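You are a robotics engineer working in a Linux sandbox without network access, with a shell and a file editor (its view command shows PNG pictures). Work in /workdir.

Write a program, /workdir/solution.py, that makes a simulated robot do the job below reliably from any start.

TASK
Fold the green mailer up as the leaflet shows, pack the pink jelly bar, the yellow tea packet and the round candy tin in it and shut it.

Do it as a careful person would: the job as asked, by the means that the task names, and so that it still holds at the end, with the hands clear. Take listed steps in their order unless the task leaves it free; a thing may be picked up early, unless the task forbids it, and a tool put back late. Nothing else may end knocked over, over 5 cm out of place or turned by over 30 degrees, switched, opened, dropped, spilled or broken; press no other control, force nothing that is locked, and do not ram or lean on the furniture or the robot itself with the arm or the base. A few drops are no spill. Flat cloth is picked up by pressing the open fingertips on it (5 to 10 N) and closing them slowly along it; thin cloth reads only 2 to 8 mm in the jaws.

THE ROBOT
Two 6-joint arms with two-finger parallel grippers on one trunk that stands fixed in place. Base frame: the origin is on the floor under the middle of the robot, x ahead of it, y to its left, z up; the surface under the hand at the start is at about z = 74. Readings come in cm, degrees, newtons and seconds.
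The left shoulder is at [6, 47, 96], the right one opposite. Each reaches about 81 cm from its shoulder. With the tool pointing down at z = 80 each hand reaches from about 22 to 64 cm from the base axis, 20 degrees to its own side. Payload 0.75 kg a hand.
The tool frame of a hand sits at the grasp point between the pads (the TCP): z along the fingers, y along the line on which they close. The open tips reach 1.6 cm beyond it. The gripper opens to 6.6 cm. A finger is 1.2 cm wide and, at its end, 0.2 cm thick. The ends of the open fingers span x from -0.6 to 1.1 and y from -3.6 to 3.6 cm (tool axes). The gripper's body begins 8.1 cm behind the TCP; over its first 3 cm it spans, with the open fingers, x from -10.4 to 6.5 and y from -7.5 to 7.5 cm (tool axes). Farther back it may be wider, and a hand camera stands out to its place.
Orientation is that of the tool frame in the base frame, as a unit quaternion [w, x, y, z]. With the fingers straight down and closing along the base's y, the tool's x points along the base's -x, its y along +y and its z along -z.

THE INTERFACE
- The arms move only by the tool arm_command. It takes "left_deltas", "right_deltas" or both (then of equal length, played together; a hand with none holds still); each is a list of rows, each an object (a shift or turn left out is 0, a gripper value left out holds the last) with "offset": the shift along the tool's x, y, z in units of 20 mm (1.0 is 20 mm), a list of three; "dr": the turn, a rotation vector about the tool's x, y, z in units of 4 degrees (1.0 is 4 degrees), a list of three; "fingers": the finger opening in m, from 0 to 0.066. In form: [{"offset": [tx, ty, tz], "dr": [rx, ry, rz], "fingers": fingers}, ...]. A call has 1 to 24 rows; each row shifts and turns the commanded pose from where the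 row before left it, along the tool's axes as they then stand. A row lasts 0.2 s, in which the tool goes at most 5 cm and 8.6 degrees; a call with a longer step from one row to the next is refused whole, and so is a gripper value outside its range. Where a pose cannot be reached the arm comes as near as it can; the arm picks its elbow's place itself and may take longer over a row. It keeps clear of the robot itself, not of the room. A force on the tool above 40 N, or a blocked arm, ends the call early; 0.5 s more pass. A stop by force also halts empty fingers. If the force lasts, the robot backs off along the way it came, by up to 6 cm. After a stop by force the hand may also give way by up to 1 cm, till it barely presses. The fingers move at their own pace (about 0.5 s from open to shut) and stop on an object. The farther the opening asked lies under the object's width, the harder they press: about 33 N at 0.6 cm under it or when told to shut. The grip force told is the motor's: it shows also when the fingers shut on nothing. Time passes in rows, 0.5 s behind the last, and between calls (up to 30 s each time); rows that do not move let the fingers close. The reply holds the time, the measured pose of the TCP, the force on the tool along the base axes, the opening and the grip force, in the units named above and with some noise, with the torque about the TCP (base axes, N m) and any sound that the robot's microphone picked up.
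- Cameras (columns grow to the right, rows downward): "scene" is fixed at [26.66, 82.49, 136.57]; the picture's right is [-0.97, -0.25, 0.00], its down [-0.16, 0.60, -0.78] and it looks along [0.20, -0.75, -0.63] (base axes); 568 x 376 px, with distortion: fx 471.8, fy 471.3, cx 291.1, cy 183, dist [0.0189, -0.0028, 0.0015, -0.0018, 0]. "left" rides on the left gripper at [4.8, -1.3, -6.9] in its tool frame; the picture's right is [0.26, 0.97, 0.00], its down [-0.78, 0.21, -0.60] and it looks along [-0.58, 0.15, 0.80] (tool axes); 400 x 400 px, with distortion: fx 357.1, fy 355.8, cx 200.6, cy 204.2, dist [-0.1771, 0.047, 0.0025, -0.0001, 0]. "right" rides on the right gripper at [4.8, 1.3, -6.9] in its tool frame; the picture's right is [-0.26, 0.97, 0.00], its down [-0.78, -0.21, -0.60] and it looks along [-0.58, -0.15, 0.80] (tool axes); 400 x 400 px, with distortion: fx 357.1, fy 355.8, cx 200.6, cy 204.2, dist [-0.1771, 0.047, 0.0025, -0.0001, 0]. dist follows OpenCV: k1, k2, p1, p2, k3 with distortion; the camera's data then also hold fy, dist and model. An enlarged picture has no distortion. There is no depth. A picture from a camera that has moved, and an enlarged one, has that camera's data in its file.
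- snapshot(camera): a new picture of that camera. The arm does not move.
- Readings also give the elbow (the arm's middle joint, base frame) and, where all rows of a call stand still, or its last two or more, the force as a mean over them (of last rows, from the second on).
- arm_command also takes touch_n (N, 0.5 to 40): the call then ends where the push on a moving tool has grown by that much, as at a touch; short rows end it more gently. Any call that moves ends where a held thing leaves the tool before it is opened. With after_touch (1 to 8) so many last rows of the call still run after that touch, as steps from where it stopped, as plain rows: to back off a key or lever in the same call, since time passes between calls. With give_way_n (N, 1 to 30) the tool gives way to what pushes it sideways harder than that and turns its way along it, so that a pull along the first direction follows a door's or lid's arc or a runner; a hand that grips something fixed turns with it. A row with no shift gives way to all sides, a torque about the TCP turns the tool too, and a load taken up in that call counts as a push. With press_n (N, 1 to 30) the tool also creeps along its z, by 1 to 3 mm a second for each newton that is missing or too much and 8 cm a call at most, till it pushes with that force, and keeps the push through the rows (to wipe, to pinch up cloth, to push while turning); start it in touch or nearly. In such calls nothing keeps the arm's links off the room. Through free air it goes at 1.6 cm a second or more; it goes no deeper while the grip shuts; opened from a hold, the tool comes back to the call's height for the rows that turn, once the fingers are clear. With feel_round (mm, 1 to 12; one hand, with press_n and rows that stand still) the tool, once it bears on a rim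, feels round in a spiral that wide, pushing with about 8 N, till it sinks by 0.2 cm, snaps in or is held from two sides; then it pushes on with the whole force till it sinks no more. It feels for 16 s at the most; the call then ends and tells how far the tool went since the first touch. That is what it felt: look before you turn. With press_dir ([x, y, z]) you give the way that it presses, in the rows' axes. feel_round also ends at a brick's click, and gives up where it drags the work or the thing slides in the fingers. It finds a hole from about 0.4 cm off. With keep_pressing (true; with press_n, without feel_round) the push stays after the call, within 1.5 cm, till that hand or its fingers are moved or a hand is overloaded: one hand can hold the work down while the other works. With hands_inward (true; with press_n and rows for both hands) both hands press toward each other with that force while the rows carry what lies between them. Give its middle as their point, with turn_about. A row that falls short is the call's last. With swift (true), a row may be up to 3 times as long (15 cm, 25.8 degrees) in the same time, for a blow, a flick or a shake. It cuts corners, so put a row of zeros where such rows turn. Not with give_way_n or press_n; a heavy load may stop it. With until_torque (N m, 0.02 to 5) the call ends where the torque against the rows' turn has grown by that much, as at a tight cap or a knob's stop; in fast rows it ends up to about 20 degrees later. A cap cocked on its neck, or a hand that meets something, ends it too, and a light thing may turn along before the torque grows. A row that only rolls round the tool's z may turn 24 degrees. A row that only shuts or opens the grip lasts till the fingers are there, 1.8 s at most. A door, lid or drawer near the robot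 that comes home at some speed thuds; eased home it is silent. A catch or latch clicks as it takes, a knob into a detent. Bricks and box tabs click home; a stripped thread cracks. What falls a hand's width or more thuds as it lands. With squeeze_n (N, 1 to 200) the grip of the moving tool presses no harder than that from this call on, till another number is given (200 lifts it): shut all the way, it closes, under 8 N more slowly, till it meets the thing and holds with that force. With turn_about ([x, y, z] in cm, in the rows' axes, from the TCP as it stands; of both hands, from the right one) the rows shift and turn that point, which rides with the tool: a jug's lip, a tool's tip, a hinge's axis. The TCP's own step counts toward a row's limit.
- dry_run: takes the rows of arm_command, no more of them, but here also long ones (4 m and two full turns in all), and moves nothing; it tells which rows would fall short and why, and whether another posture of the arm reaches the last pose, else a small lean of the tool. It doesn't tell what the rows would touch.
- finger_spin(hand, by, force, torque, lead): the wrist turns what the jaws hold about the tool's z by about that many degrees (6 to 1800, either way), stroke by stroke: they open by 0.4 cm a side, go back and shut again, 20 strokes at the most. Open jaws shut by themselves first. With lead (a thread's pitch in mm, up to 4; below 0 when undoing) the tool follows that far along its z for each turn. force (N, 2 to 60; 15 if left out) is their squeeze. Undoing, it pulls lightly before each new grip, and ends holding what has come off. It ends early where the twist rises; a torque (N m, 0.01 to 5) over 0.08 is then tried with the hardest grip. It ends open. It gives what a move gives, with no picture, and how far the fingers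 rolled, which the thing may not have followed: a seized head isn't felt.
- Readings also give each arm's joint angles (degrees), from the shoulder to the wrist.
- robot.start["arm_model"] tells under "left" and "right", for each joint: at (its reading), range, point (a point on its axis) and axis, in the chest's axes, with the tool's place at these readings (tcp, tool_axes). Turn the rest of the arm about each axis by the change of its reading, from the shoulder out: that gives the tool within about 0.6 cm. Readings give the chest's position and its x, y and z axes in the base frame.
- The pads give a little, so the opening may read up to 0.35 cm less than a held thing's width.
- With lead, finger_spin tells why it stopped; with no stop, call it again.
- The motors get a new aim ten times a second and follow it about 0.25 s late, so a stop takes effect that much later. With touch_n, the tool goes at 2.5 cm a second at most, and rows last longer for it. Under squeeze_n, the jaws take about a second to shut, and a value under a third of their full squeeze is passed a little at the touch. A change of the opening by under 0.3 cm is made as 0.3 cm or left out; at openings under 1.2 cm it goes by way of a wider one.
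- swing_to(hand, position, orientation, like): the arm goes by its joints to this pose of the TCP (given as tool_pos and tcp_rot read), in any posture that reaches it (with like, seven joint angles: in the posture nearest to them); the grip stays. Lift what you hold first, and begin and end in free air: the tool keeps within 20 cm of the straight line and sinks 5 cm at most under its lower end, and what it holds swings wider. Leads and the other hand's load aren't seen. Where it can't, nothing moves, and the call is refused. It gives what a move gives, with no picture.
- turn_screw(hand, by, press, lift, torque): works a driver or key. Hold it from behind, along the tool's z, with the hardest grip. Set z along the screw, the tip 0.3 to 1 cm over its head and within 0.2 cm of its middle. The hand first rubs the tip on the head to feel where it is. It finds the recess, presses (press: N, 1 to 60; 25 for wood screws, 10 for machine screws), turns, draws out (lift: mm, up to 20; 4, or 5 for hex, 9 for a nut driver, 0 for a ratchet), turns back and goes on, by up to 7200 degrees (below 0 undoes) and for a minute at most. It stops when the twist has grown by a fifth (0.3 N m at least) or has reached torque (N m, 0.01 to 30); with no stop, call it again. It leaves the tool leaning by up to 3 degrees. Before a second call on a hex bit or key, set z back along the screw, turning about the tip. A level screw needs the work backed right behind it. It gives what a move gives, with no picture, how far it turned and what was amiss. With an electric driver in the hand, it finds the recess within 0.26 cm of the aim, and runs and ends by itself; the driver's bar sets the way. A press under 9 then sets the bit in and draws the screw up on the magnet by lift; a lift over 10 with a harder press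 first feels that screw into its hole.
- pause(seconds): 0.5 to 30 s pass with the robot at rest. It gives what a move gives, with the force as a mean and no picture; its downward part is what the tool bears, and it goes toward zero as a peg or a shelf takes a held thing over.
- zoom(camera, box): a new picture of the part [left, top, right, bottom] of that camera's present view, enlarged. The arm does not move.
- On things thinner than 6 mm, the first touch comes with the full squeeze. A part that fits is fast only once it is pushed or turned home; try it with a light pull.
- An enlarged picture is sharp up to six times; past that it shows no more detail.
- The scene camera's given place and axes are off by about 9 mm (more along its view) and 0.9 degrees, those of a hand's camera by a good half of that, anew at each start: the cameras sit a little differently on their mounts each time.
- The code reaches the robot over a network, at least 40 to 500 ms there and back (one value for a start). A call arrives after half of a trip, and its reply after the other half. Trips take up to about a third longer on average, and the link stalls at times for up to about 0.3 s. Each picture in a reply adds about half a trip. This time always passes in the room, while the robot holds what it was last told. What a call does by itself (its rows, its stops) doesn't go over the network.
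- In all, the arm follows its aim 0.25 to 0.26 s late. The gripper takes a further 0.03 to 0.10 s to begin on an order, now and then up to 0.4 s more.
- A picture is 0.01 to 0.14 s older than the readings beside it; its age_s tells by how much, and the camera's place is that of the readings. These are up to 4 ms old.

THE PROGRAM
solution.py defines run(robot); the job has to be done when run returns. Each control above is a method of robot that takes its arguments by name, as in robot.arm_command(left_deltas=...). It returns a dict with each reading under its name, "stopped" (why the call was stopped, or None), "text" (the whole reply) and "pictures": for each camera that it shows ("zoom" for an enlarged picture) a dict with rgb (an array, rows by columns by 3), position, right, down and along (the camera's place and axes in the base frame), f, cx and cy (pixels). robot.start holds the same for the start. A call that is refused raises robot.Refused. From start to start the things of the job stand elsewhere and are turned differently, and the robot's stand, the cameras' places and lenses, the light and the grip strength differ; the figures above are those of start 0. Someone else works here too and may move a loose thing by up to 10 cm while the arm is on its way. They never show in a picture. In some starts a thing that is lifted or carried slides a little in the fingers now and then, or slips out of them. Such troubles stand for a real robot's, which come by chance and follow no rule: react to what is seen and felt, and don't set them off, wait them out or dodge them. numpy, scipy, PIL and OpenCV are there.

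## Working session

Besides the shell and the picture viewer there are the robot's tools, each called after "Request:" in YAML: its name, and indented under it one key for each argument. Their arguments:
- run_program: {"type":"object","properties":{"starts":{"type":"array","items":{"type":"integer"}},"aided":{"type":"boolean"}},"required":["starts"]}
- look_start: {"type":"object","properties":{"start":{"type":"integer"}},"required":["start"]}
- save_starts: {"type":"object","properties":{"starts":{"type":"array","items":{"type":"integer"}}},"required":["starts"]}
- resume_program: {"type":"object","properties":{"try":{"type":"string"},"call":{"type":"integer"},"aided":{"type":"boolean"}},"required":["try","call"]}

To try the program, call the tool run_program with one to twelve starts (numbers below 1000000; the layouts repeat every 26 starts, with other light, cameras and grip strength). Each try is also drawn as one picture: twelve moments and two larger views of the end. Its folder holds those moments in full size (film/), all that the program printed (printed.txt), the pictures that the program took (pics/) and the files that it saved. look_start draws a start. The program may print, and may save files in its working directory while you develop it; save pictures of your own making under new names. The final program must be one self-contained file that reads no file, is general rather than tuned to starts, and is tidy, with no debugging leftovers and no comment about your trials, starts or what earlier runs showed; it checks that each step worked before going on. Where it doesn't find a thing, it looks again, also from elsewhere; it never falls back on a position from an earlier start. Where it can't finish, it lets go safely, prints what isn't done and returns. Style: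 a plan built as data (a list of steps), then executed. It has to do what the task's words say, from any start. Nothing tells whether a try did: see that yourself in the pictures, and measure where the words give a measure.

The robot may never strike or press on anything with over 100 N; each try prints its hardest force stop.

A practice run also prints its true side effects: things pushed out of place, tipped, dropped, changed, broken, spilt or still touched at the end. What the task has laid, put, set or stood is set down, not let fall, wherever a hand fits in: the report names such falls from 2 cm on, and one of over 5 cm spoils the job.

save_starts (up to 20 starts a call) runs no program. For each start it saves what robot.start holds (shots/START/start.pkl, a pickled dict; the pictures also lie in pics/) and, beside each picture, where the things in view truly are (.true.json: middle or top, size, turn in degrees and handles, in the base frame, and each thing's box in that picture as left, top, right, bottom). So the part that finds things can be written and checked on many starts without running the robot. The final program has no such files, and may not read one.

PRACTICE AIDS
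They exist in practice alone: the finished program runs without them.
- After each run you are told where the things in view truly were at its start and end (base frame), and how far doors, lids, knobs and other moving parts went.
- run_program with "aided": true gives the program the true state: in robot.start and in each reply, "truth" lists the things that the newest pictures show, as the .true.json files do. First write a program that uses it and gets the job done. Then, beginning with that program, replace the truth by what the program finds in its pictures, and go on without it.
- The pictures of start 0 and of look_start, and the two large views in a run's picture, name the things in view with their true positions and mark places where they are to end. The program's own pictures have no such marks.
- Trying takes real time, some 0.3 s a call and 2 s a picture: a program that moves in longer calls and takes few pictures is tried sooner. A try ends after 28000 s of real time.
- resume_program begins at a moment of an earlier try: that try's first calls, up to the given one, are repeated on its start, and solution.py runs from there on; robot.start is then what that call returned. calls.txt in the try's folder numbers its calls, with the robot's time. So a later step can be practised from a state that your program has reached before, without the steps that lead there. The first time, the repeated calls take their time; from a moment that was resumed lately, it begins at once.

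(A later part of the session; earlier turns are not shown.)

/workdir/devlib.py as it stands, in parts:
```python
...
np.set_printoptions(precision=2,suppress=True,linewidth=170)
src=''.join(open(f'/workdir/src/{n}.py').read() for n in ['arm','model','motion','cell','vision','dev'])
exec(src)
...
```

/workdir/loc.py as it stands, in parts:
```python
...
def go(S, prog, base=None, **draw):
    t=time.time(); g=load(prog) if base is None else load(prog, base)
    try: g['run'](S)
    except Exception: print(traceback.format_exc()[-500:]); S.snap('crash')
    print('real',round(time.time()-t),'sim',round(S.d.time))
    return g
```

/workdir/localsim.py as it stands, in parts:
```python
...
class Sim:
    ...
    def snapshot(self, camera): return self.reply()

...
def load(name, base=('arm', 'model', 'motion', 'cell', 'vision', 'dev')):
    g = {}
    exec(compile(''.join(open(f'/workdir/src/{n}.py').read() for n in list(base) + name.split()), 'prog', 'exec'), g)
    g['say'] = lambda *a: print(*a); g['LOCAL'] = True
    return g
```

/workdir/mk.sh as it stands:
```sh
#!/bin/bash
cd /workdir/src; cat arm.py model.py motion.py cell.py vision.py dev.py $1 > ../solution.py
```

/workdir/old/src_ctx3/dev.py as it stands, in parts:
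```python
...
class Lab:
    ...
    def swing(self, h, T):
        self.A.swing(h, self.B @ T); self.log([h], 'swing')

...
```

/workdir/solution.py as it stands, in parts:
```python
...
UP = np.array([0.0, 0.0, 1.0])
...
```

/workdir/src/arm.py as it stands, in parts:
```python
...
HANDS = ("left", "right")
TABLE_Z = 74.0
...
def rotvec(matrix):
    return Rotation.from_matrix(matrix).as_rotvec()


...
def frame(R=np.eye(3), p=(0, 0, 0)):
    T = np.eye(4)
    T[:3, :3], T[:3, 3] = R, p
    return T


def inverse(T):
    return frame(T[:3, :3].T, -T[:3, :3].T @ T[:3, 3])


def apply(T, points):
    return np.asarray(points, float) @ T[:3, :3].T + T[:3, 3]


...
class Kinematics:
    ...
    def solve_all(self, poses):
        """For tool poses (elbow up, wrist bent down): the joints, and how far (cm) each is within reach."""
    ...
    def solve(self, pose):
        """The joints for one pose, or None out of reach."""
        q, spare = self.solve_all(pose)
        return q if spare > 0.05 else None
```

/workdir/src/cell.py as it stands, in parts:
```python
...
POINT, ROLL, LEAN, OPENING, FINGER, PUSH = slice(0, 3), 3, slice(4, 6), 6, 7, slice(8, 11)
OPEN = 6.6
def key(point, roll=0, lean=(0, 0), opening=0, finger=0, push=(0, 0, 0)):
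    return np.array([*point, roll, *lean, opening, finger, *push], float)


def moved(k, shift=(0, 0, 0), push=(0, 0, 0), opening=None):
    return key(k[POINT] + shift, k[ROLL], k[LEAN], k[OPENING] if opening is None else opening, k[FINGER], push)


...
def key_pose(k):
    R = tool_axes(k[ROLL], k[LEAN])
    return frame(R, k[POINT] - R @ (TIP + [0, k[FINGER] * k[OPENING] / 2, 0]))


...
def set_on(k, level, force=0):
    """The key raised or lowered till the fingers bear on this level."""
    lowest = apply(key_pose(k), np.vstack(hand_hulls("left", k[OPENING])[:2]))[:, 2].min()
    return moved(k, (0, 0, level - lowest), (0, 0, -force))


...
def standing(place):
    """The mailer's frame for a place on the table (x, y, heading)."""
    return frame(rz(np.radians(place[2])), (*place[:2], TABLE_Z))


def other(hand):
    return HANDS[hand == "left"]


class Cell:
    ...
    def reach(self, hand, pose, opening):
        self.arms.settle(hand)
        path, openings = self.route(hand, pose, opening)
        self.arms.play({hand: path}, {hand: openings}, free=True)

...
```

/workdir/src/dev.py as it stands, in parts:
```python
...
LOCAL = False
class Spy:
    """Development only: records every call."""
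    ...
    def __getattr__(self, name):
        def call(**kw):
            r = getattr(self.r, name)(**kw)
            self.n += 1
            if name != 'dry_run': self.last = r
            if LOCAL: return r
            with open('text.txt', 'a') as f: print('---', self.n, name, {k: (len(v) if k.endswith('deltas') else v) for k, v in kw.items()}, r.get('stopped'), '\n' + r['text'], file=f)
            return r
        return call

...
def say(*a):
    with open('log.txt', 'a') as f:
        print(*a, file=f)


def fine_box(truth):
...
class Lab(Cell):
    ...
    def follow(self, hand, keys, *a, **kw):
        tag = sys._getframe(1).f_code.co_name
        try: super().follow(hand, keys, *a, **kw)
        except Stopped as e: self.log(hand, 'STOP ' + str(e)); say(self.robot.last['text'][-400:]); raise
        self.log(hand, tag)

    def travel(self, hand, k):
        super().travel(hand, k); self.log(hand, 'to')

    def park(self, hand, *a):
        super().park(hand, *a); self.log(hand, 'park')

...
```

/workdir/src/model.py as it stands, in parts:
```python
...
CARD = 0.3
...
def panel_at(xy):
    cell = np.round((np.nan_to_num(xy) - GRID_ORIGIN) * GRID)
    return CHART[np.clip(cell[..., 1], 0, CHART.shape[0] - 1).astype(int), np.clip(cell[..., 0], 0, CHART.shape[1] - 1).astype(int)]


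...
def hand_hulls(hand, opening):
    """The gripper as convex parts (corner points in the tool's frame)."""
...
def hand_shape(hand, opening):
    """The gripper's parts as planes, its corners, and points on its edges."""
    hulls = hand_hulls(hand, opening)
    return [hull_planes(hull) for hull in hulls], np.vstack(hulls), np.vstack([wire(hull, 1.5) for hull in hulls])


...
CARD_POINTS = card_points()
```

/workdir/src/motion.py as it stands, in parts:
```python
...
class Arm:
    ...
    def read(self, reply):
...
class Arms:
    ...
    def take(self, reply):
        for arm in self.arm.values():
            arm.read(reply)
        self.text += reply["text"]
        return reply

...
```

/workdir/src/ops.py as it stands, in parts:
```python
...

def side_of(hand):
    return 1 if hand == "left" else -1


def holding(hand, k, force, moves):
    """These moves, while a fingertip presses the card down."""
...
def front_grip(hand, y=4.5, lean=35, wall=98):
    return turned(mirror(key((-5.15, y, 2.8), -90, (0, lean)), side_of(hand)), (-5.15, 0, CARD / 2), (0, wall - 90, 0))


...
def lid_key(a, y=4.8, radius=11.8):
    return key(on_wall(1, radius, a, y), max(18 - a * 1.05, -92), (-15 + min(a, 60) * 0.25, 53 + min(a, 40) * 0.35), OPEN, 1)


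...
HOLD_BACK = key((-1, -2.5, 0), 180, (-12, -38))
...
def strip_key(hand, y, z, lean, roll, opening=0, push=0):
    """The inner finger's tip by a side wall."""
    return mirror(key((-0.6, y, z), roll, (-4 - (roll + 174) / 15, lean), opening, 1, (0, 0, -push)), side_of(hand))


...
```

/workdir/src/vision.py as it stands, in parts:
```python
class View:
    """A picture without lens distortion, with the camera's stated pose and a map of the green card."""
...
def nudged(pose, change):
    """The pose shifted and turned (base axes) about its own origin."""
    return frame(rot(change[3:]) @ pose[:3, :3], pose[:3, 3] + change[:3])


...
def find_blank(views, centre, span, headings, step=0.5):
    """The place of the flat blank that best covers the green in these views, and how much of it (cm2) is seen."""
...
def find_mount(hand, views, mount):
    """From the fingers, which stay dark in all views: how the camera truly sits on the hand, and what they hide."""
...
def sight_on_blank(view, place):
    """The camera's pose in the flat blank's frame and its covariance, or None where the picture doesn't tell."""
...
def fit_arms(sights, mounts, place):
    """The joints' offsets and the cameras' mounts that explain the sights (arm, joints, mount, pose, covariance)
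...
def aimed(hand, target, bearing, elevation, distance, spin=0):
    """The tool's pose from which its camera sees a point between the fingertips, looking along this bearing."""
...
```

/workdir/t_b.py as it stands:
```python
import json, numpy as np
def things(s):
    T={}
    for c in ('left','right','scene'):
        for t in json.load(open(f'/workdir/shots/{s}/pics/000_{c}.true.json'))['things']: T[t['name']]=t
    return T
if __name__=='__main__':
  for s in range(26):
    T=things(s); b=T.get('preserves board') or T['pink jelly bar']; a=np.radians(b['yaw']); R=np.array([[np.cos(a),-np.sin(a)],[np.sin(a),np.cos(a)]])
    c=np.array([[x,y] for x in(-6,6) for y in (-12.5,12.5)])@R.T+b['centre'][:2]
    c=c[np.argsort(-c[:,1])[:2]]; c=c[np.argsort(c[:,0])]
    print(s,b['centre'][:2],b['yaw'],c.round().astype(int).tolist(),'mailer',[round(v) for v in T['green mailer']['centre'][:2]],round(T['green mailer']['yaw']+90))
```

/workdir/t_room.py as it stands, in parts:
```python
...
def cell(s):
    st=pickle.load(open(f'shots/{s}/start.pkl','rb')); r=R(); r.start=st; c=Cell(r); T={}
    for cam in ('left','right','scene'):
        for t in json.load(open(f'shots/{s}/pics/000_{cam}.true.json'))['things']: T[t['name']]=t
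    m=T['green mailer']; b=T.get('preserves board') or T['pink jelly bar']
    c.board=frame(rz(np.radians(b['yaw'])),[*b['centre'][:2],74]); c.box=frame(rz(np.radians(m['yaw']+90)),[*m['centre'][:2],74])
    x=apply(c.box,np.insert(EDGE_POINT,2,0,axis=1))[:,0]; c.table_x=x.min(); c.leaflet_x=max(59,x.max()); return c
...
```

View /workdir/v/a.png

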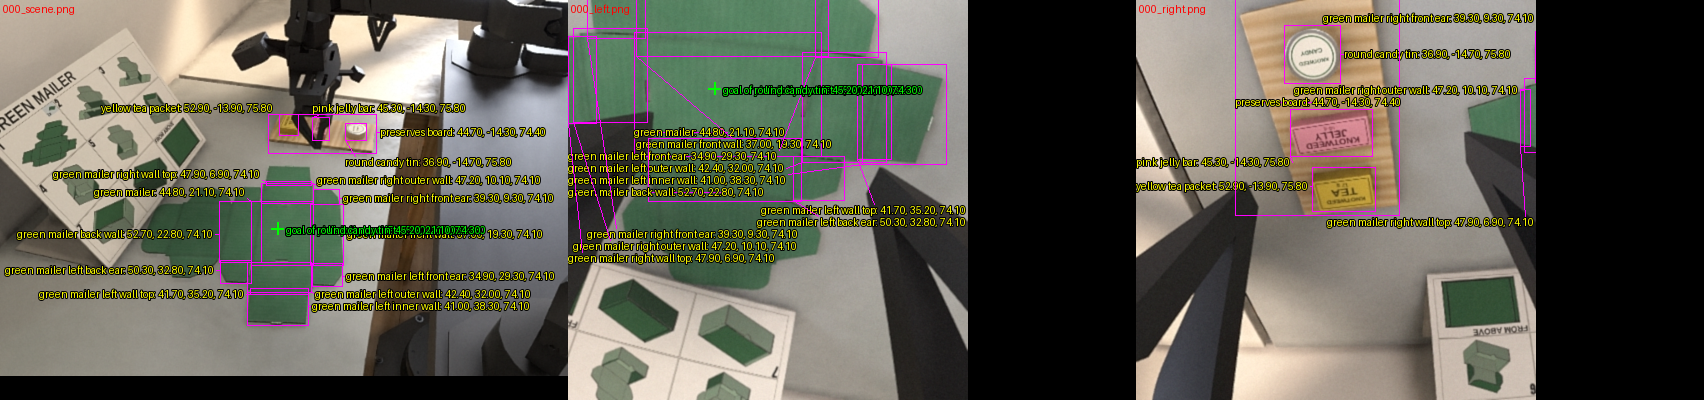

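```bash
cd /workdir && cat > src/look.py <<'EOF'


class Lookout(Cell):
    """A cell that finds things with the hands' cameras."""

    DIVIDE = 8.0

    def __init__(self, robot):
        super().__init__(robot)
        self.mount = {hand: np.zeros(6) for hand in HANDS}
        self.fingers = {hand: False for hand in HANDS}

    def shot(self, hand):
        """A picture by the hand's camera, placed as well as the arm is known."""
        view = View(self.arms.take(self.robot.snapshot(camera=hand))["pictures"][hand])
        arm = self.arms[hand]
        view.joints, view.mount = arm.q, inverse(arm.pose) @ view.stated
        self.adjust(hand, view)
        return view

    def adjust(self, hand, view):
        arm = self.arms[hand]
        view.pose = arm.kin.pose(view.joints + arm.offset) @ nudged(view.mount, self.mount[hand])
        view.hidden = view.hidden | self.fingers[hand]

    def tour(self, hand, count):
        """Poses on the hand's own side that see the flat blank, with joints as different as can be."""
        arm = self.arms[hand]
        poses = np.array([aimed(hand, apply(self.box, (*target, 0)), *way) for target, *way in product(
            ((-2, 4 * side_of(hand)), (10, 0)), range(0, 360, 20), (45, 60, 80), (28, 40), (-100, -50, 0, 50, 100))])
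        q, spare = arm.kin.solve_all(poses)
        x, y, z = (poses[:, :3, :3] @ hand_shape(hand, OPEN)[1].T + poses[:, :3, 3:]).transpose(1, 0, 2)
        rooms = [spare - 2, (z - 85).min(axis=1), (self.leaflet_x - 4 + 0.3 * (z - TABLE_Z) - x).min(axis=1),
                 (side_of(hand) * (y - self.DIVIDE) - 4).min(axis=1), x.min(axis=1) - 8, np.degrees(q[:, 4]) - 20,
                 (np.radians([65, 120, 115, 150]) - np.abs(q[:, [1, 3, 4, 5]])).min(axis=1)]
        fit = np.flatnonzero(np.min(rooms, axis=0) > 0)
        spread = q[fit] * [2, 2, 2, 1, 1.5, 0.7]
        chosen = [np.argmin(np.linalg.norm(spread - spread.mean(axis=0), axis=1))]
        while len(chosen) < count:
            chosen.append(np.argmax(np.linalg.norm(spread[:, None] - spread[chosen], axis=2).min(axis=1)))
        return poses[sorted(fit[chosen], key=lambda k: q[k, 5] + q[k, 3])]

    def calibrate(self, count=9):
        """Look at the flat blank from many poses to learn how each arm and its camera truly stand."""
        views = {hand: [] for hand in HANDS}
        for poses in zip(*(self.tour(hand, count) for hand in HANDS)):
            for hand, pose in zip(HANDS, poses):
                try:
                    self.reach(hand, pose, OPEN)
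                except Trouble:
                    continue
                views[hand].append(self.shot(hand))
        sights = []
        for hand in HANDS:
            self.mount[hand], self.fingers[hand] = find_mount(hand, views[hand], views[hand][0].mount)
            for view in views[hand]:
                self.adjust(hand, view)
                sight = sight_on_blank(view, self.place())
                if sight:
                    sights.append((self.arms[hand], view.joints, view.mount, *sight))
        found, place, misfit = fit_arms(sights, self.mount, self.place())
        for hand in HANDS:
            self.arms[hand].offset, self.mount[hand] = found[hand][:6], found[hand][6:]
        self.box = standing(place)
        return views, sights, misfit
EOF
python - <<'EOF'
import re
s=open('/workdir/src/ops.py').read()
s=s.replace('''def side_of(hand):
    return 1 if hand == "left" else -1


''','')
open('/workdir/src/ops.py','w').write(s)
s=open('/workdir/src/cell.py').read()
s=s.replace('''def other(hand):''','''def side_of(hand):
    return 1 if hand == "left" else -1


def other(hand):''')
open('/workdir/src/cell.py','w').write(s)
s=open('/workdir/devlib.py').read()
s=s.replace("'vision','dev']","'vision','look','dev','ops']")
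open('/workdir/devlib.py','w').write(s)
EOF
sed -i 's/vision.py dev.py/vision.py look.py dev.py/' mk.sh
cat > t_c4.py <<'EOF'
from devlib import *
from t_b import things
import time
class R: pass
for s in (0,6,25,17):
    r=R(); r.start=pickle.load(open(f'shots/{s}/start.pkl','rb')); c=Lookout(r); m=things(s)['green mailer']
    c.box=standing((*m['centre'][:2],m['yaw']+90))
    print(s,c.place(),[c.arms[h].pose[:3,3] for h in HANDS])
    for h in HANDS:
        t=time.time(); P=c.tour(h,9); print(h,time.time()-t)
        if s in (0,6):
            for p in P: print('  ',p[:3,3].round(),np.degrees(c.arms[h].kin.solve(p)).round())
EOF
python t_c4.py; cat loc.py | head -30
```

```text
0 [44.8 21.1 12. ] [array([ 38.57,  24.34, 100.09]), array([ 33.73, -10.63, 101.53])]
left 0.10167598724365234
   [30. 44. 96.] [  22.  -45.  163.  -69.   41. -127.]
   [50. 19. 91.] [ -25.   49.   44.  -19.  102. -107.]
   [33. 29. 91.] [-15. -11. 146. -72.  33. -13.]
   [20. 25. 97.] [ -67.  -36.  146.   20.   41. -104.]
   [40. 26. 93.] [-21.  16.  96. -22.  78. -26.]
   [30. 43. 97.] [ -2. -40. 148. -13.  40. 122.]
   [51. 27. 91.] [-27.  50.  42.   8. 110. 106.]
   [44. 22. 93.] [-43.  16.  96.  25.  62. 134.]
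   [32. 22. 91.] [-55.  -7. 142.  76.  23. 142.]
right 0.09557676315307617
   [32. -2. 96.] [ 74.  16. 106. -73.  41. -37.]
   [47. -5. 97.] [  43.   26.   77.   11.   45. -119.]
   [39. -5. 97.] [ 56.  18.  90. -15.  41. -73.]
   [41. -5. 97.] [ 39.  36.  60.  33.  81. -20.]
   [33. -2. 97.] [49. 21. 85. 31. 57.  1.]
   [41. -5. 96.] [32. 33. 77. 59. 73.  4.]
   [33. -3. 96.] [ 44.  16. 105.  72.  43.   6.]
   [54. -3. 96.] [ 30.  43.  60.  57.  54. 141.]
   [47. -6. 96.] [ 38.  21.  97.  70.  24. 137.]
6 [32.1  3.1 -8. ] [array([ 35.28,   3.11, 102.31]), array([ 34.03, -32.62,  98.37])]
left 0.08090472221374512
   [34. 30. 96.] [  -6.  -16.  145.  -77.   47. -107.]
   [52. 22. 96.] [ -11.   27.   89.  -63.   64. -118.]
   [ 19.  18. 101.] [-52. -30. 138. -35.  37. -67.]
   [20. 27. 96.] [-12. -26. 153. -65.  65.  13.]
   [ 46.  17. 101.] [-23.  44.  41. -41. 114. -10.]
   [32. 21. 97.] [-29.  -2. 117. -37.  60.  23.]
   [30. 21. 96.] [-65. -15. 144.  87.  32.  27.]
   [47. 21. 97.] [-26.  31.  63. -15.  92. 130.]
   [ 38.  17. 101.] [-45.  -7. 119.  13.  25. 134.]
right 0.08347249031066895
   [ 30.  -6. 105.] [  66.    3.   93.  -18.   56. -141.]
   [42. -5. 89.] [  44.   52.   41.   15.   94. -132.]
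   [ 33. -22.  97.] [  37.  -13.  129.   20.   35. -134.]
   [ 30. -17.  96.] [ 69.  -9. 139. -85.  35. -26.]
   [ 29. -10.  91.] [ 48.  21.  93.  25.  71. -13.]
   [ 27. -23.  96.] [ 18.  -1. 129.  59.  74. -19.]
   [ 27.  -5. 101.] [ 63.  -1. 111.  -1.  26. 120.]
   [ 54.  -9. 101.] [ 26.  43.  43.  42.  80. 135.]
   [ 32. -23.  96.] [ 25. -14. 144.  87.  32. 110.]
25 [42.3 19.7 -5. ] [array([ 26.17,  12.6 , 107.41]), array([ 33.3 , -12.14, 103.15])]
left 0.08708381652832031
right 0.08076953887939453
17 [32.2 21.2 27. ] [array([ 36.42,  20.5 , 102.12]), array([ 34.69,  -7.09, 101.28])]
left 0.08902478218078613
right 0.08919644355773926
from localsim import *
import sys, traceback
def go(S, prog, base=None, **draw):
    t=time.time(); g=load(prog) if base is None else load(prog, base)
    try: g['run'](S)
    except Exception: print(traceback.format_exc()[-500:]); S.snap('crash')
    print('real',round(time.time()-t),'sim',round(S.d.time))
    return g
```

```bash
cd /workdir && df -h . | tail -1 && python - <<'EOF'
s=open('/workdir/src/dev.py').read()
s=s.replace('''            if LOCAL: return r
            with''','''            if LOCAL: return r
            if name == 'snapshot':
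                with open('shots.pkl', 'ab') as f: pickle.dump((self.n, kw['camera'], r), f)
            with''')
open('/workdir/src/dev.py','w').write(s)
EOF
cat > src/x_30.py <<'EOF'
def run(robot):
    import time, traceback
    np.set_printoptions(precision=2, suppress=True, linewidth=200)
    t0 = time.time()
    c = Lookout(Spy(robot)); A = c.arms
    if not LOCAL: pickle.dump(robot.start, open('start.pkl', 'wb'))
    try:
        if LOCAL: c.box = fine_box(robot.start['truth'])
        else:
            place, seen = find_blank([View(robot.start['pictures'][n]) for n in ('scene', 'left', 'right')], (38, 5), 28, range(-180, 180, 4))
            c.box = standing(place)
        c.leaflet_x = max(59, apply(c.box, np.vstack(list(CARD_POINTS.values())))[:, 0].max())
        for h in HANDS: A.swing(h, frame(A[h].pose[:3, :3], A[h].pose[:3, 3] + [0, 0, 1.0]))
        if LOCAL:
            for poses in zip(*(c.tour(hand, 12) for hand in HANDS)):
                for hand, pose in zip(HANDS, poses):
                    try: c.reach(hand, pose, OPEN)
                    except Trouble as e: say(hand, e)
        else:
            views, sights, misfit = c.calibrate(12)
            say('views', [len(v) for v in views.values()], 'sights', len(sights), misfit.round(1), c.robot.last['time'], time.time() - t0)
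            B = fine_box(c.robot.last['truth']); say('place', c.place(), 'miss', (inverse(B) @ c.box)[:2, 3], np.degrees(rotvec((inverse(B) @ c.box)[:3, :3])[2]))
            for h in HANDS: say(h, np.degrees(A[h].offset), c.mount[h][:3], np.degrees(c.mount[h][3:]))
        for h, target, b, e, d in (('left', (25, 27), -20, 85, 40), ('right', (25, -3), 20, 85, 40), ('right', (43, -21), 30, 80, 42),
                                   ('left', (38, 14), -70, 48, 42), ('right', (38, 14), 80, 48, 42)):
            try:
                c.reach(h, aimed(h, np.array([*target, 74.0]), b, e, d), OPEN)
                if not LOCAL: c.shot(h)
            except Trouble as e: say(h, target, e)
        if not LOCAL: c.robot.snapshot(camera='scene')
        real = c.box
        for h, place, k in (('left', (33, 20, 17), key((3, -4.5, 0), 0, (12, 32))), ('left', (33, 17, 10), lid_key(2)), ('left', (40, 8, -10), strip_key('left', 14, 0, 40, -102)),
                            ('right', (33, 20, 17), key((-11, -6.3, 0), 90, (-3, -28), OPEN, 1)), ('right', (32, 17, 15), HOLD_BACK), ('right', (43, 12, 0), front_grip('right'))):
            if h == 'right' and place[0] == 33: c.park('left')
            c.box = standing(place)
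            P = apply(c.box @ key_pose(k), np.vstack(hand_hulls(h, k[OPENING])[:2])); low = P[P[:, 2].argmin()]
            level = CARD * (panel_at(apply(inverse(real), low)[:2]) >= 0)
            k = set_on(k, level); out = []
            try:
                c.travel(h, moved(k, 2 * UP))
                for dz, f in ((0.7, 0), (0, 0), (0, 5), (0, 12)):
                    c.follow(h, [moved(k, dz * UP, -f * UP)] * 2, step=0.7, rest=(f == 0))
                    P = apply(A[h].true, np.vstack(hand_hulls(h, A[h].width)[:2])); out.append(P[:, 2].min() - 74 - level)
                c.follow(h, [k, moved(k, 2.5 * UP)], step=1)
            except Trouble as e: say(h, e)
            say('touch', h, low, level, np.array(out), np.degrees(A[h].q).round())
    except Exception:
        say(traceback.format_exc())
    say('end', c.robot.last['time'], time.time() - t0)
EOF
cat t_l1.py; cat l.sh; grep -n "def load" -A14 localsim.py
```

```text
/dev/vda        252G  1.8G   80G   3% /
from loc import *
S=Sim(6,packed=1,pose=(44,1.4,0),folds={**LOCKED('left','right'),'left wing':(93,170),'right wing':(93,170),'flap':(57,112),'lid':(-14,0)},muc=0.55,mut=float(sys.argv[1]))
for n,v in (('lid',-14),): S.rest[NAMES.index(n)-1]=v
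S.my[NAMES.index('lid')-1]*=0.85
go(S,'ops x_27')
S.draw(S.frames[-20::2],views=((250,25),),cols=4,size=(300,240))
#!/bin/bash
python $1 2>&1 | sed 's/  */ /g; s/\[ /[/g; s/R.f.|floor:[0-9]*//g; s/, 74.1.\]/]/; s/ t0 / /; s/w0.00.2. //; s/w6.6..0 //; s/\[0 0 0\] //' | cut -c1-${2:-230}
279:def load(name, base=('arm', 'model', 'motion', 'cell', 'vision', 'dev')):
280-    g = {}
281-    exec(compile(''.join(open(f'/workdir/src/{n}.py').read() for n in list(base) + name.split()), 'prog', 'exec'), g)
282-    g['say'] = lambda *a: print(*a); g['LOCAL'] = True
283-    return g
```

```bash
cd /workdir && sed -i "s/'vision', 'dev')/'vision', 'look', 'dev')/" localsim.py && cat > t_l2.py <<'EOF'
from loc import *
S=Sim(int(sys.argv[1]))
go(S,'ops x_30')
EOF
timeout 500 ./l.sh "t_l2.py 6" 200
```

```text
right (25, -3) the right hand does not reach
touch left [37.7 16.87 73.78] 0.3 [0.7 -0. -0.07 -0.08] [-29. 29. 116. -61. 35. 5.]
touch left [49.34 25.03 74.39] 0.0 [0.71 0.01 -0. -0. ] [-12. 34. 115. -102. 42. 52.]
touch left [41.89 22.37 73.59] 0.0 [0.7 -0. -0.02 -0.03] [-17. 31. 116. -70. 41. 153.]
touch right [24.29 10.2 73.71] 0.3 [0.7 0.01 -0.02 -0.03] [64. 52. 65. 24. 43. -57.]
touch right [31.16 14.06 73.76] 0.3 [0.71 0.02 -0.08 -0.08] [62. 54. 67. 37. 27. -161.]
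touch right [38.37 7.01 76.41] 0.3 [0.7 0.01 -0.02 -0.02] [51. 55. 62. 39. 46. -61.]
end 210.9 58.23117470741272
real 58 sim 211
```

```bash
cd /workdir && sed -i "s/('right', (25, -3), 20, 85, 40)/('right', (24, -3), 70, 72, 38)/" src/x_30.py && ./mk.sh "ops.py x_30.py"
```

```text
(no output)
```

Request:
run_program:
  starts: [0,1,3,6,7,12,14,17,21,25]
  aided: true

```text
start 0: the program crashed; ended at 12 s after 5 calls; force stops 0; side effects: none; picture: runs/057_start0/film.png
truly, at the start (base frame, cm): green mailer middle [44.8, 21.1, 74.1], turned -78.0 degrees; pink jelly bar middle [45.3, -14.3, 75.8], turned -87.0 degrees; green mailer inside top [45.2, 21.1, 74.3], turned -78.0 degrees; yellow tea packet middle [52.9, -13.9, 75.8], turned -87.0 degrees; round candy tin middle [36.9, -14.7, 75.8], turned -87.0 degrees; green mailer front wall middle [37.0, 19.3, 74.1], turned to -0.0 degrees (shut 90.0, open 0.0); green mailer left front ear middle [34.9, 29.3, 74.1], turned to -0.0 degrees (shut 90.0, open 0.0); green mailer left outer wall middle [42.4, 32.0, 74.1], turned to -0.0 degrees (shut 90.0, open 0.0); green mailer left wall top middle [41.7, 35.2, 74.1], turned to -0.0 degrees (shut 90.0, open 0.0); preserves board middle [44.7, -14.3, 74.4], turned -87.0 degrees; green mailer left inner wall middle [41.0, 38.3, 74.1], turned to -0.0 degrees (shut 90.0, open 0.0); green mailer back wall middle [52.7, 22.8, 74.1], turned to -0.0 degrees (shut 90.0, open 0.0); green mailer left back ear middle [50.3, 32.8, 74.1], turned to 0.0 degrees (shut 90.0, open 0.0); green mailer right front ear middle [39.3, 9.3, 74.1], turned to -0.0 degrees (shut 90.0, open 0.0); green mailer right outer wall middle [47.2, 10.1, 74.1], turned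 to -0.0 degrees (shut 90.0, open 0.0); green mailer right wall top middle [47.9, 6.9, 74.1], turned to -0.0 degrees (shut 90.0, open 0.0)
truly, at the end (base frame, cm): green mailer middle [44.8, 21.1, 74.1], turned -78.0 degrees; pink jelly bar middle [45.3, -14.3, 75.8], turned -87.0 degrees; green mailer inside top [45.2, 21.1, 74.3], turned -78.0 degrees; yellow tea packet middle [52.9, -13.9, 75.8], turned -87.0 degrees; round candy tin middle [36.9, -14.7, 75.8], turned -87.0 degrees; green mailer left inner wall middle [41.0, 38.3, 74.1], turned to -0.0 degrees (shut 90.0, open 0.0); green mailer left wall top middle [41.7, 35.2, 74.1], turned to -0.0 degrees (shut 90.0, open 0.0); green mailer left front ear middle [34.9, 29.3, 74.1], turned to -0.0 degrees (shut 90.0, open 0.0); green mailer left outer wall middle [42.4, 32.0, 74.1], turned to -0.0 degrees (shut 90.0, open 0.0); preserves board middle [44.7, -14.3, 74.4], turned -87.0 degrees; green mailer left back ear middle [50.3, 32.8, 74.1], turned to 0.0 degrees (shut 90.0, open 0.0); green mailer right inner wall middle [48.6, 3.8, 74.1], turned to -0.0 degrees (shut 90.0, open 0.0); green mailer right front ear middle [39.3, 9.3, 74.1], turned to -0.0 degrees (shut 90.0, open 0.0); green mailer front wall middle [37.0, 19.3, 74.1], turned to -0.0 degrees (shut 90.0, open 0.0); green mailer right wall top middle [47.9, 6.9, 74.1], turned to -0.0 degrees (shut 90.0, open 0.0); green mailer right outer wall middle [47.2, 10.1, 74.1], turned to -0.0 degrees (shut 90.0, open 0.0)
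truly, parts that move: green mailer front wall turns from 90 (shut) to 0 (open) degrees: -0 at the start, -0 to -0 on the way, -0 at the end; green mailer left front ear turns from 90 (shut) to 0 (open) degrees: -0 at the start, -0 to -0 on the way, -0 at the end; green mailer left outer wall turns from 90 (shut) to 0 (open) degrees: -0 at the start, -0 to -0 on the way, -0 at the end; green mailer left wall top turns from 90 (shut) to 0 (open) degrees: -0 at the start, -0 to -0 on the way, -0 at the end; green mailer left inner wall turns from 90 (shut) to 0 (open) degrees: -0 at the start, -0 to -0 on the way, -0 at the end; green mailer back wall turns from 90 (shut) to 0 (open) degrees: -0 at the start, -0 to -0 on the way, -0 at the end; green mailer left back ear turns from 90 (shut) to 0 (open) degrees: 0 at the start, 0 to 0 on the way, 0 at the end; green mailer right front ear turns from 90 (shut) to 0 (open) degrees: -0 at the start, -0 to -0 on the way, -0 at the end
Traceback (most recent call last):
  File "solution.py", line 1535, in run
    say('end', c.robot.last['time'], time.time() - t0)
               ~~~~~~~~~~~~^^^^^^^^
KeyError: 'time'

start 1: the program crashed; ended at 11 s after 5 calls; force stops 0; side effects: none; picture: runs/057_start1/film.png
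truly, at the start (base frame, cm): green mailer middle [32.7, 6.1, 74.1], turned -99.0 degrees; pink jelly bar middle [41.6, -24.5, 75.8], turned -90.0 degrees; green mailer inside top [33.1, 6.1, 74.3], turned -99.0 degrees; yellow tea packet middle [49.2, -24.5, 75.8], turned -90.0 degrees; round candy tin middle [33.2, -24.5, 75.8], turned -90.0 degrees; preserves board middle [41.0, -24.5, 74.4], turned -90.0 degrees; green mailer front wall middle [24.8, 7.5, 74.1], turned to -0.0 degrees (shut 90.0, open 0.0); green mailer right front ear middle [23.2, -2.7, 74.1], turned to -0.0 degrees (shut 90.0, open 0.0); green mailer right outer wall middle [30.8, -5.0, 74.1], turned to -0.0 degrees (shut 90.0, open 0.0); green mailer back wall middle [40.6, 4.8, 74.1], turned to -0.0 degrees (shut 90.0, open 0.0); green mailer right wall top middle [30.3, -8.1, 74.1], turned to -0.0 degrees (shut 90.0, open 0.0); green mailer right back ear middle [38.8, -5.2, 74.1], turned to 0.0 degrees (shut 90.0, open 0.0); green mailer left front ear middle [26.6, 17.5, 74.1], turned to -0.0 degrees (shut 90.0, open 0.0); green mailer left outer wall middle [34.5, 17.2, 74.1], turned to -0.0 degrees (shut 90.0, open 0.0); green mailer right inner wall middle [29.8, -11.2, 74.1], turned to -0.0 degrees (shut 90.0, open 0.0); green mailer left back ear middle [42.2, 15.0, 74.1], turned to 0.0 degrees (shut 90.0, open 0.0)
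truly, at the end (base frame, cm): green mailer middle [32.7, 6.1, 74.1], turned -99.0 degrees; pink jelly bar middle [41.6, -24.5, 75.8], turned -90.0 degrees; green mailer inside top [33.1, 6.1, 74.3], turned -99.0 degrees; yellow tea packet middle [49.2, -24.5, 75.8], turned -90.0 degrees; round candy tin middle [33.2, -24.5, 75.8], turned -90.0 degrees; green mailer left inner wall middle [35.6, 23.5, 74.1], turned to -0.0 degrees (shut 90.0, open 0.0); green mailer left wall top middle [35.1, 20.4, 74.1], turned to -0.0 degrees (shut 90.0, open 0.0); green mailer left front ear middle [26.6, 17.5, 74.1], turned to -0.0 degrees (shut 90.0, open 0.0); green mailer left outer wall middle [34.5, 17.2, 74.1], turned to -0.0 degrees (shut 90.0, open 0.0); preserves board middle [41.0, -24.5, 74.4], turned -90.0 degrees; green mailer left back ear middle [42.2, 15.0, 74.1], turned to 0.0 degrees (shut 90.0, open 0.0); green mailer front wall middle [24.8, 7.5, 74.1], turned to -0.0 degrees (shut 90.0, open 0.0); green mailer right inner wall middle [29.8, -11.2, 74.1], turned to -0.0 degrees (shut 90.0, open 0.0); green mailer left lid wing middle [50.0, 12.7, 74.1], turned to 0.0 degrees (shut 90.0, open 0.0); green mailer back wall middle [40.6, 4.8, 74.1], turned to -0.0 degrees (shut 90.0, open 0.0); green mailer right wall top middle [30.3, -8.1, 74.1], turned to -0.0 degrees (shut 90.0, open 0.0)
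truly, parts that move: green mailer front wall turns from 90 (shut) to 0 (open) degrees: -0 at the start, -0 to -0 on the way, -0 at the end; green mailer right front ear turns from 90 (shut) to 0 (open) degrees: -0 at the start, -0 to -0 on the way, -0 at the end; green mailer right outer wall turns from 90 (shut) to 0 (open) degrees: -0 at the start, -0 to -0 on the way, -0 at the end; green mailer back wall turns from 90 (shut) to 0 (open) degrees: -0 at the start, -0 to -0 on the way, -0 at the end; green mailer right wall top turns from 90 (shut) to 0 (open) degrees: -0 at the start, -0 to -0 on the way, -0 at the end; green mailer right back ear turns from 90 (shut) to 0 (open) degrees: 0 at the start, 0 to 0 on the way, 0 at the end; green mailer left front ear turns from 90 (shut) to 0 (open) degrees: -0 at the start, -0 to -0 on the way, -0 at the end; green mailer left outer wall turns from 90 (shut) to 0 (open) degrees: -0 at the start, -0 to -0 on the way, -0 at the end
Traceback (most recent call last):
  File "solution.py", line 1535, in run
    say('end', c.robot.last['time'], time.time() - t0)
               ~~~~~~~~~~~~^^^^^^^^
KeyError: 'time'

start 3: the program crashed; ended at 12 s after 5 calls; force stops 0; side effects: none; picture: runs/057_start3/film.png
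truly, at the start (base frame, cm): green mailer middle [37.0, 21.5, 74.1], turned -79.0 degrees; pink jelly bar middle [49.7, -9.5, 75.8], turned 112.0 degrees; green mailer inside top [37.4, 21.6, 74.3], turned -79.0 degrees; yellow tea packet middle [42.7, -12.3, 75.8], turned 112.0 degrees; round candy tin middle [57.5, -6.3, 75.8], turned 112.0 degrees; green mailer right inner wall middle [40.3, 4.2, 74.1], turned to -0.0 degrees (shut 90.0, open 0.0); preserves board middle [50.3, -9.2, 74.4], turned 112.0 degrees; green mailer front wall middle [29.1, 20.0, 74.1], turned to -0.0 degrees (shut 90.0, open 0.0); green mailer right front ear middle [31.2, 10.0, 74.1], turned to -0.0 degrees (shut 90.0, open 0.0); green mailer right wall top middle [39.7, 7.3, 74.1], turned to -0.0 degrees (shut 90.0, open 0.0); green mailer right outer wall middle [39.1, 10.5, 74.1], turned to -0.0 degrees (shut 90.0, open 0.0); green mailer left front ear middle [27.3, 30.1, 74.1], turned to -0.0 degrees (shut 90.0, open 0.0); green mailer back wall middle [44.9, 23.0, 74.1], turned to -0.0 degrees (shut 90.0, open 0.0); green mailer right back ear middle [46.7, 12.9, 74.1], turned to 0.0 degrees (shut 90.0, open 0.0); green mailer left outer wall middle [34.9, 32.6, 74.1], turned to -0.0 degrees (shut 90.0, open 0.0); green mailer left wall top middle [34.3, 35.7, 74.1], turned to -0.0 degrees (shut 90.0, open 0.0)
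truly, at the end (base frame, cm): green mailer middle [37.0, 21.5, 74.1], turned -79.0 degrees; pink jelly bar middle [49.7, -9.5, 75.8], turned 112.0 degrees; green mailer inside top [37.4, 21.6, 74.3], turned -79.0 degrees; yellow tea packet middle [42.7, -12.3, 75.8], turned 112.0 degrees; round candy tin middle [57.5, -6.3, 75.8], turned 112.0 degrees; green mailer left inner wall middle [33.7, 38.8, 74.1], turned to -0.0 degrees (shut 90.0, open 0.0); green mailer left wall top middle [34.3, 35.7, 74.1], turned to -0.0 degrees (shut 90.0, open 0.0); green mailer left outer wall middle [34.9, 32.6, 74.1], turned to -0.0 degrees (shut 90.0, open 0.0); green mailer left back ear middle [42.9, 33.0, 74.1], turned to 0.0 degrees (shut 90.0, open 0.0); green mailer left front ear middle [27.3, 30.1, 74.1], turned to -0.0 degrees (shut 90.0, open 0.0); green mailer left lid wing middle [51.0, 33.6, 74.1], turned to 0.0 degrees (shut 90.0, open 0.0); green mailer back wall middle [44.9, 23.0, 74.1], turned to -0.0 degrees (shut 90.0, open 0.0); green mailer front wall middle [29.1, 20.0, 74.1], turned to -0.0 degrees (shut 90.0, open 0.0); green mailer right inner wall middle [40.3, 4.2, 74.1], turned to -0.0 degrees (shut 90.0, open 0.0); preserves board middle [50.3, -9.2, 74.4], turned 112.0 degrees; green mailer lid middle [52.7, 24.5, 74.1], turned to -0.0 degrees (shut 90.0, open 0.0)
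truly, parts that move: green mailer right inner wall turns from 90 (shut) to 0 (open) degrees: -0 at the start, -0 to -0 on the way, -0 at the end; green mailer front wall turns from 90 (shut) to 0 (open) degrees: -0 at the start, -0 to -0 on the way, -0 at the end; green mailer right front ear turns from 90 (shut) to 0 (open) degrees: -0 at the start, -0 to -0 on the way, -0 at the end; green mailer right wall top turns from 90 (shut) to 0 (open) degrees: -0 at the start, -0 to -0 on the way, -0 at the end; green mailer right outer wall turns from 90 (shut) to 0 (open) degrees: -0 at the start, -0 to -0 on the way, -0 at the end; green mailer left front ear turns from 90 (shut) to 0 (open) degrees: -0 at the start, -0 to -0 on the way, -0 at the end; green mailer back wall turns from 90 (shut) to 0 (open) degrees: -0 at the start, -0 to -0 on the way, -0 at the end; green mailer right back ear turns from 90 (shut) to 0 (open) degrees: 0 at the start, 0 to 0 on the way, 0 at the end
Traceback (most recent call last):
  File "solution.py", line 1535, in run
    say('end', c.robot.last['time'], time.time() - t0)
               ~~~~~~~~~~~~^^^^^^^^
KeyError: 'time'

start 6: the program crashed; ended at 10 s after 5 calls; force stops 0; side effects: none; picture: runs/057_start6/film.png
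truly, at the start (base frame, cm): green mailer middle [32.1, 3.1, 74.1], turned -98.0 degrees; pink jelly bar middle [38.9, -23.8, 75.8], turned -78.0 degrees; green mailer inside top [32.5, 3.0, 74.3], turned -98.0 degrees; yellow tea packet middle [46.3, -22.3, 75.8], turned -78.0 degrees; round candy tin middle [30.6, -25.5, 75.8], turned -78.0 degrees; preserves board middle [38.3, -24.0, 74.4], turned -78.0 degrees; green mailer back wall middle [40.1, 2.0, 74.1], turned to -0.0 degrees (shut 90.0, open 0.0); green mailer left back ear middle [41.3, 12.1, 74.1], turned to 0.0 degrees (shut 90.0, open 0.0); green mailer front wall middle [24.2, 4.2, 74.1], turned to -0.0 degrees (shut 90.0, open 0.0); green mailer left outer wall middle [33.6, 14.2, 74.1], turned to -0.0 degrees (shut 90.0, open 0.0); green mailer right inner wall middle [29.7, -14.4, 74.1], turned to -0.0 degrees (shut 90.0, open 0.0); green mailer right back ear middle [38.5, -8.1, 74.1], turned to 0.0 degrees (shut 90.0, open 0.0); green mailer right outer wall middle [30.6, -8.1, 74.1], turned to -0.0 degrees (shut 90.0, open 0.0); green mailer lid middle [47.9, 0.9, 74.1], turned to -0.0 degrees (shut 90.0, open 0.0); green mailer left wall top middle [34.1, 17.4, 74.1], turned to -0.0 degrees (shut 90.0, open 0.0); green mailer left front ear middle [25.7, 14.3, 74.1], turned to -0.0 degrees (shut 90.0, open 0.0)
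truly, at the end (base frame, cm): green mailer middle [32.1, 3.1, 74.1], turned -98.0 degrees; pink jelly bar middle [38.9, -23.8, 75.8], turned -78.0 degrees; green mailer inside top [32.5, 3.0, 74.3], turned -98.0 degrees; yellow tea packet middle [46.3, -22.3, 75.8], turned -78.0 degrees; round candy tin middle [30.6, -25.5, 75.8], turned -78.0 degrees; green mailer left inner wall middle [34.5, 20.5, 74.1], turned to -0.0 degrees (shut 90.0, open 0.0); green mailer left wall top middle [34.1, 17.4, 74.1], turned to -0.0 degrees (shut 90.0, open 0.0); green mailer left outer wall middle [33.6, 14.2, 74.1], turned to -0.0 degrees (shut 90.0, open 0.0); preserves board middle [38.3, -24.0, 74.4], turned -78.0 degrees; green mailer left front ear middle [25.7, 14.3, 74.1], turned to -0.0 degrees (shut 90.0, open 0.0); green mailer left back ear middle [41.3, 12.1, 74.1], turned to 0.0 degrees (shut 90.0, open 0.0); green mailer right inner wall middle [29.7, -14.4, 74.1], turned to -0.0 degrees (shut 90.0, open 0.0); green mailer left lid wing middle [49.2, 10.1, 74.1], turned to 0.0 degrees (shut 90.0, open 0.0); green mailer right wall top middle [30.1, -11.3, 74.1], turned to -0.0 degrees (shut 90.0, open 0.0); green mailer front wall middle [24.2, 4.2, 74.1], turned to -0.0 degrees (shut 90.0, open 0.0); green mailer right outer wall middle [30.6, -8.1, 74.1], turned to -0.0 degrees (shut 90.0, open 0.0)
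truly, parts that move: green mailer back wall turns from 90 (shut) to 0 (open) degrees: -0 at the start, -0 to -0 on the way, -0 at the end; green mailer left back ear turns from 90 (shut) to 0 (open) degrees: 0 at the start, 0 to 0 on the way, 0 at the end; green mailer front wall turns from 90 (shut) to 0 (open) degrees: -0 at the start, -0 to -0 on the way, -0 at the end; green mailer left outer wall turns from 90 (shut) to 0 (open) degrees: -0 at the start, -0 to -0 on the way, -0 at the end; green mailer right inner wall turns from 90 (shut) to 0 (open) degrees: -0 at the start, -0 to -0 on the way, -0 at the end; green mailer right back ear turns from 90 (shut) to 0 (open) degrees: 0 at the start, 0 to 0 on the way, 0 at the end; green mailer right outer wall turns from 90 (shut) to 0 (open) degrees: -0 at the start, -0 to -0 on the way, -0 at the end; green mailer lid turns from 90 (shut) to 0 (open) degrees: -0 at the start, -0 to -0 on the way, -0 at the end
Traceback (most recent call last):
  File "solution.py", line 1535, in run
    say('end', c.robot.last['time'], time.time() - t0)
               ~~~~~~~~~~~~^^^^^^^^
KeyError: 'time'

start 7: the program crashed; ended at 11 s after 5 calls; force stops 0; side effects: none; picture: runs/057_start7/film.png
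truly, at the start (base frame, cm): green mailer middle [38.7, 10.1, 74.1], turned -57.0 degrees; pink jelly bar middle [43.5, -21.8, 75.8], turned 93.0 degrees; green mailer inside top [39.1, 10.3, 74.3], turned -57.0 degrees; yellow tea packet middle [35.9, -22.2, 75.8], turned 93.0 degrees; round candy tin middle [51.8, -21.4, 75.8], turned 93.0 degrees; preserves board middle [44.1, -21.8, 74.4], turned 93.0 degrees; green mailer front wall middle [32.0, 5.7, 74.1], turned to -0.0 degrees (shut 90.0, open 0.0); green mailer left front ear middle [26.5, 14.4, 74.1], turned to -0.0 degrees (shut 90.0, open 0.0); green mailer left outer wall middle [32.6, 19.5, 74.1], turned to -0.0 degrees (shut 90.0, open 0.0); green mailer left wall top middle [30.9, 22.3, 74.1], turned to -0.0 degrees (shut 90.0, open 0.0); green mailer back wall middle [45.5, 14.5, 74.1], turned to -0.0 degrees (shut 90.0, open 0.0); green mailer left back ear middle [39.8, 23.0, 74.1], turned to 0.0 degrees (shut 90.0, open 0.0); green mailer right front ear middle [37.7, -2.8, 74.1], turned to -0.0 degrees (shut 90.0, open 0.0); green mailer left inner wall middle [29.1, 24.9, 74.1], turned to -0.0 degrees (shut 90.0, open 0.0); green mailer right outer wall middle [44.9, 0.7, 74.1], turned to -0.0 degrees (shut 90.0, open 0.0); green mailer right inner wall middle [48.3, -4.7, 74.1], turned to -0.0 degrees (shut 90.0, open 0.0)
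truly, at the end (base frame, cm): green mailer middle [38.7, 10.1, 74.1], turned -57.0 degrees; pink jelly bar middle [43.5, -21.8, 75.8], turned 93.0 degrees; green mailer inside top [39.1, 10.3, 74.3], turned -57.0 degrees; yellow tea packet middle [35.9, -22.2, 75.8], turned 93.0 degrees; round candy tin middle [51.8, -21.4, 75.8], turned 93.0 degrees; green mailer left inner wall middle [29.1, 24.9, 74.1], turned to -0.0 degrees (shut 90.0, open 0.0); green mailer left wall top middle [30.9, 22.3, 74.1], turned to -0.0 degrees (shut 90.0, open 0.0); green mailer left back ear middle [39.8, 23.0, 74.1], turned to 0.0 degrees (shut 90.0, open 0.0); green mailer left outer wall middle [32.6, 19.5, 74.1], turned to -0.0 degrees (shut 90.0, open 0.0); green mailer left lid wing middle [47.1, 26.6, 74.1], turned to 0.0 degrees (shut 90.0, open 0.0); preserves board middle [44.1, -21.8, 74.4], turned 93.0 degrees; green mailer left front ear middle [26.5, 14.4, 74.1], turned to -0.0 degrees (shut 90.0, open 0.0); green mailer back wall middle [45.5, 14.5, 74.1], turned to -0.0 degrees (shut 90.0, open 0.0); green mailer right front ear middle [37.7, -2.8, 74.1], turned to -0.0 degrees (shut 90.0, open 0.0); green mailer lid middle [52.1, 18.8, 74.1], turned to -0.0 degrees (shut 90.0, open 0.0); green mailer right inner wall middle [48.3, -4.7, 74.1], turned to -0.0 degrees (shut 90.0, open 0.0)
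truly, parts that move: green mailer front wall turns from 90 (shut) to 0 (open) degrees: -0 at the start, -0 to -0 on the way, -0 at the end; green mailer left front ear turns from 90 (shut) to 0 (open) degrees: -0 at the start, -0 to -0 on the way, -0 at the end; green mailer left outer wall turns from 90 (shut) to 0 (open) degrees: -0 at the start, -0 to -0 on the way, -0 at the end; green mailer left wall top turns from 90 (shut) to 0 (open) degrees: -0 at the start, -0 to -0 on the way, -0 at the end; green mailer back wall turns from 90 (shut) to 0 (open) degrees: -0 at the start, -0 to -0 on the way, -0 at the end; green mailer left back ear turns from 90 (shut) to 0 (open) degrees: 0 at the start, 0 to 0 on the way, 0 at the end; green mailer right front ear turns from 90 (shut) to 0 (open) degrees: -0 at the start, -0 to -0 on the way, -0 at the end; green mailer left inner wall turns from 90 (shut) to 0 (open) degrees: -0 at the start, -0 to -0 on the way, -0 at the end
Traceback (most recent call last):
  File "solution.py", line 1535, in run
    say('end', c.robot.last['time'], time.time() - t0)
               ~~~~~~~~~~~~^^^^^^^^
KeyError: 'time'

start 12: the program crashed; ended at 10 s after 5 calls; force stops 0; side effects: none; picture: runs/057_start12/film.png
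truly, at the start (base frame, cm): green mailer middle [32.1, 24.5, 74.1], turned -94.0 degrees; pink jelly bar middle [38.0, -12.9, 75.8], turned -115.0 degrees; green mailer inside top [32.5, 24.5, 74.3], turned -94.0 degrees; yellow tea packet middle [45.0, -16.0, 75.8], turned -115.0 degrees; round candy tin middle [30.4, -9.3, 75.8], turned -115.0 degrees; green mailer back wall middle [40.1, 23.9, 74.1], turned to -0.0 degrees (shut 90.0, open 0.0); green mailer right back ear middle [39.2, 13.7, 74.1], turned to 0.0 degrees (shut 90.0, open 0.0); green mailer right outer wall middle [31.2, 13.3, 74.1], turned to -0.0 degrees (shut 90.0, open 0.0); preserves board middle [37.5, -12.6, 74.4], turned -115.0 degrees; green mailer lid middle [48.0, 23.3, 74.1], turned to -0.0 degrees (shut 90.0, open 0.0); green mailer right wall top middle [31.0, 10.0, 74.1], turned to -0.0 degrees (shut 90.0, open 0.0); green mailer front wall middle [24.1, 25.1, 74.1], turned to -0.0 degrees (shut 90.0, open 0.0); green mailer right lid wing middle [47.3, 14.0, 74.1], turned to 0.0 degrees (shut 90.0, open 0.0); green mailer left back ear middle [40.7, 34.1, 74.1], turned to 0.0 degrees (shut 90.0, open 0.0); green mailer right front ear middle [23.4, 14.9, 74.1], turned to -0.0 degrees (shut 90.0, open 0.0); green mailer left outer wall middle [32.9, 35.7, 74.1], turned to -0.0 degrees (shut 90.0, open 0.0)
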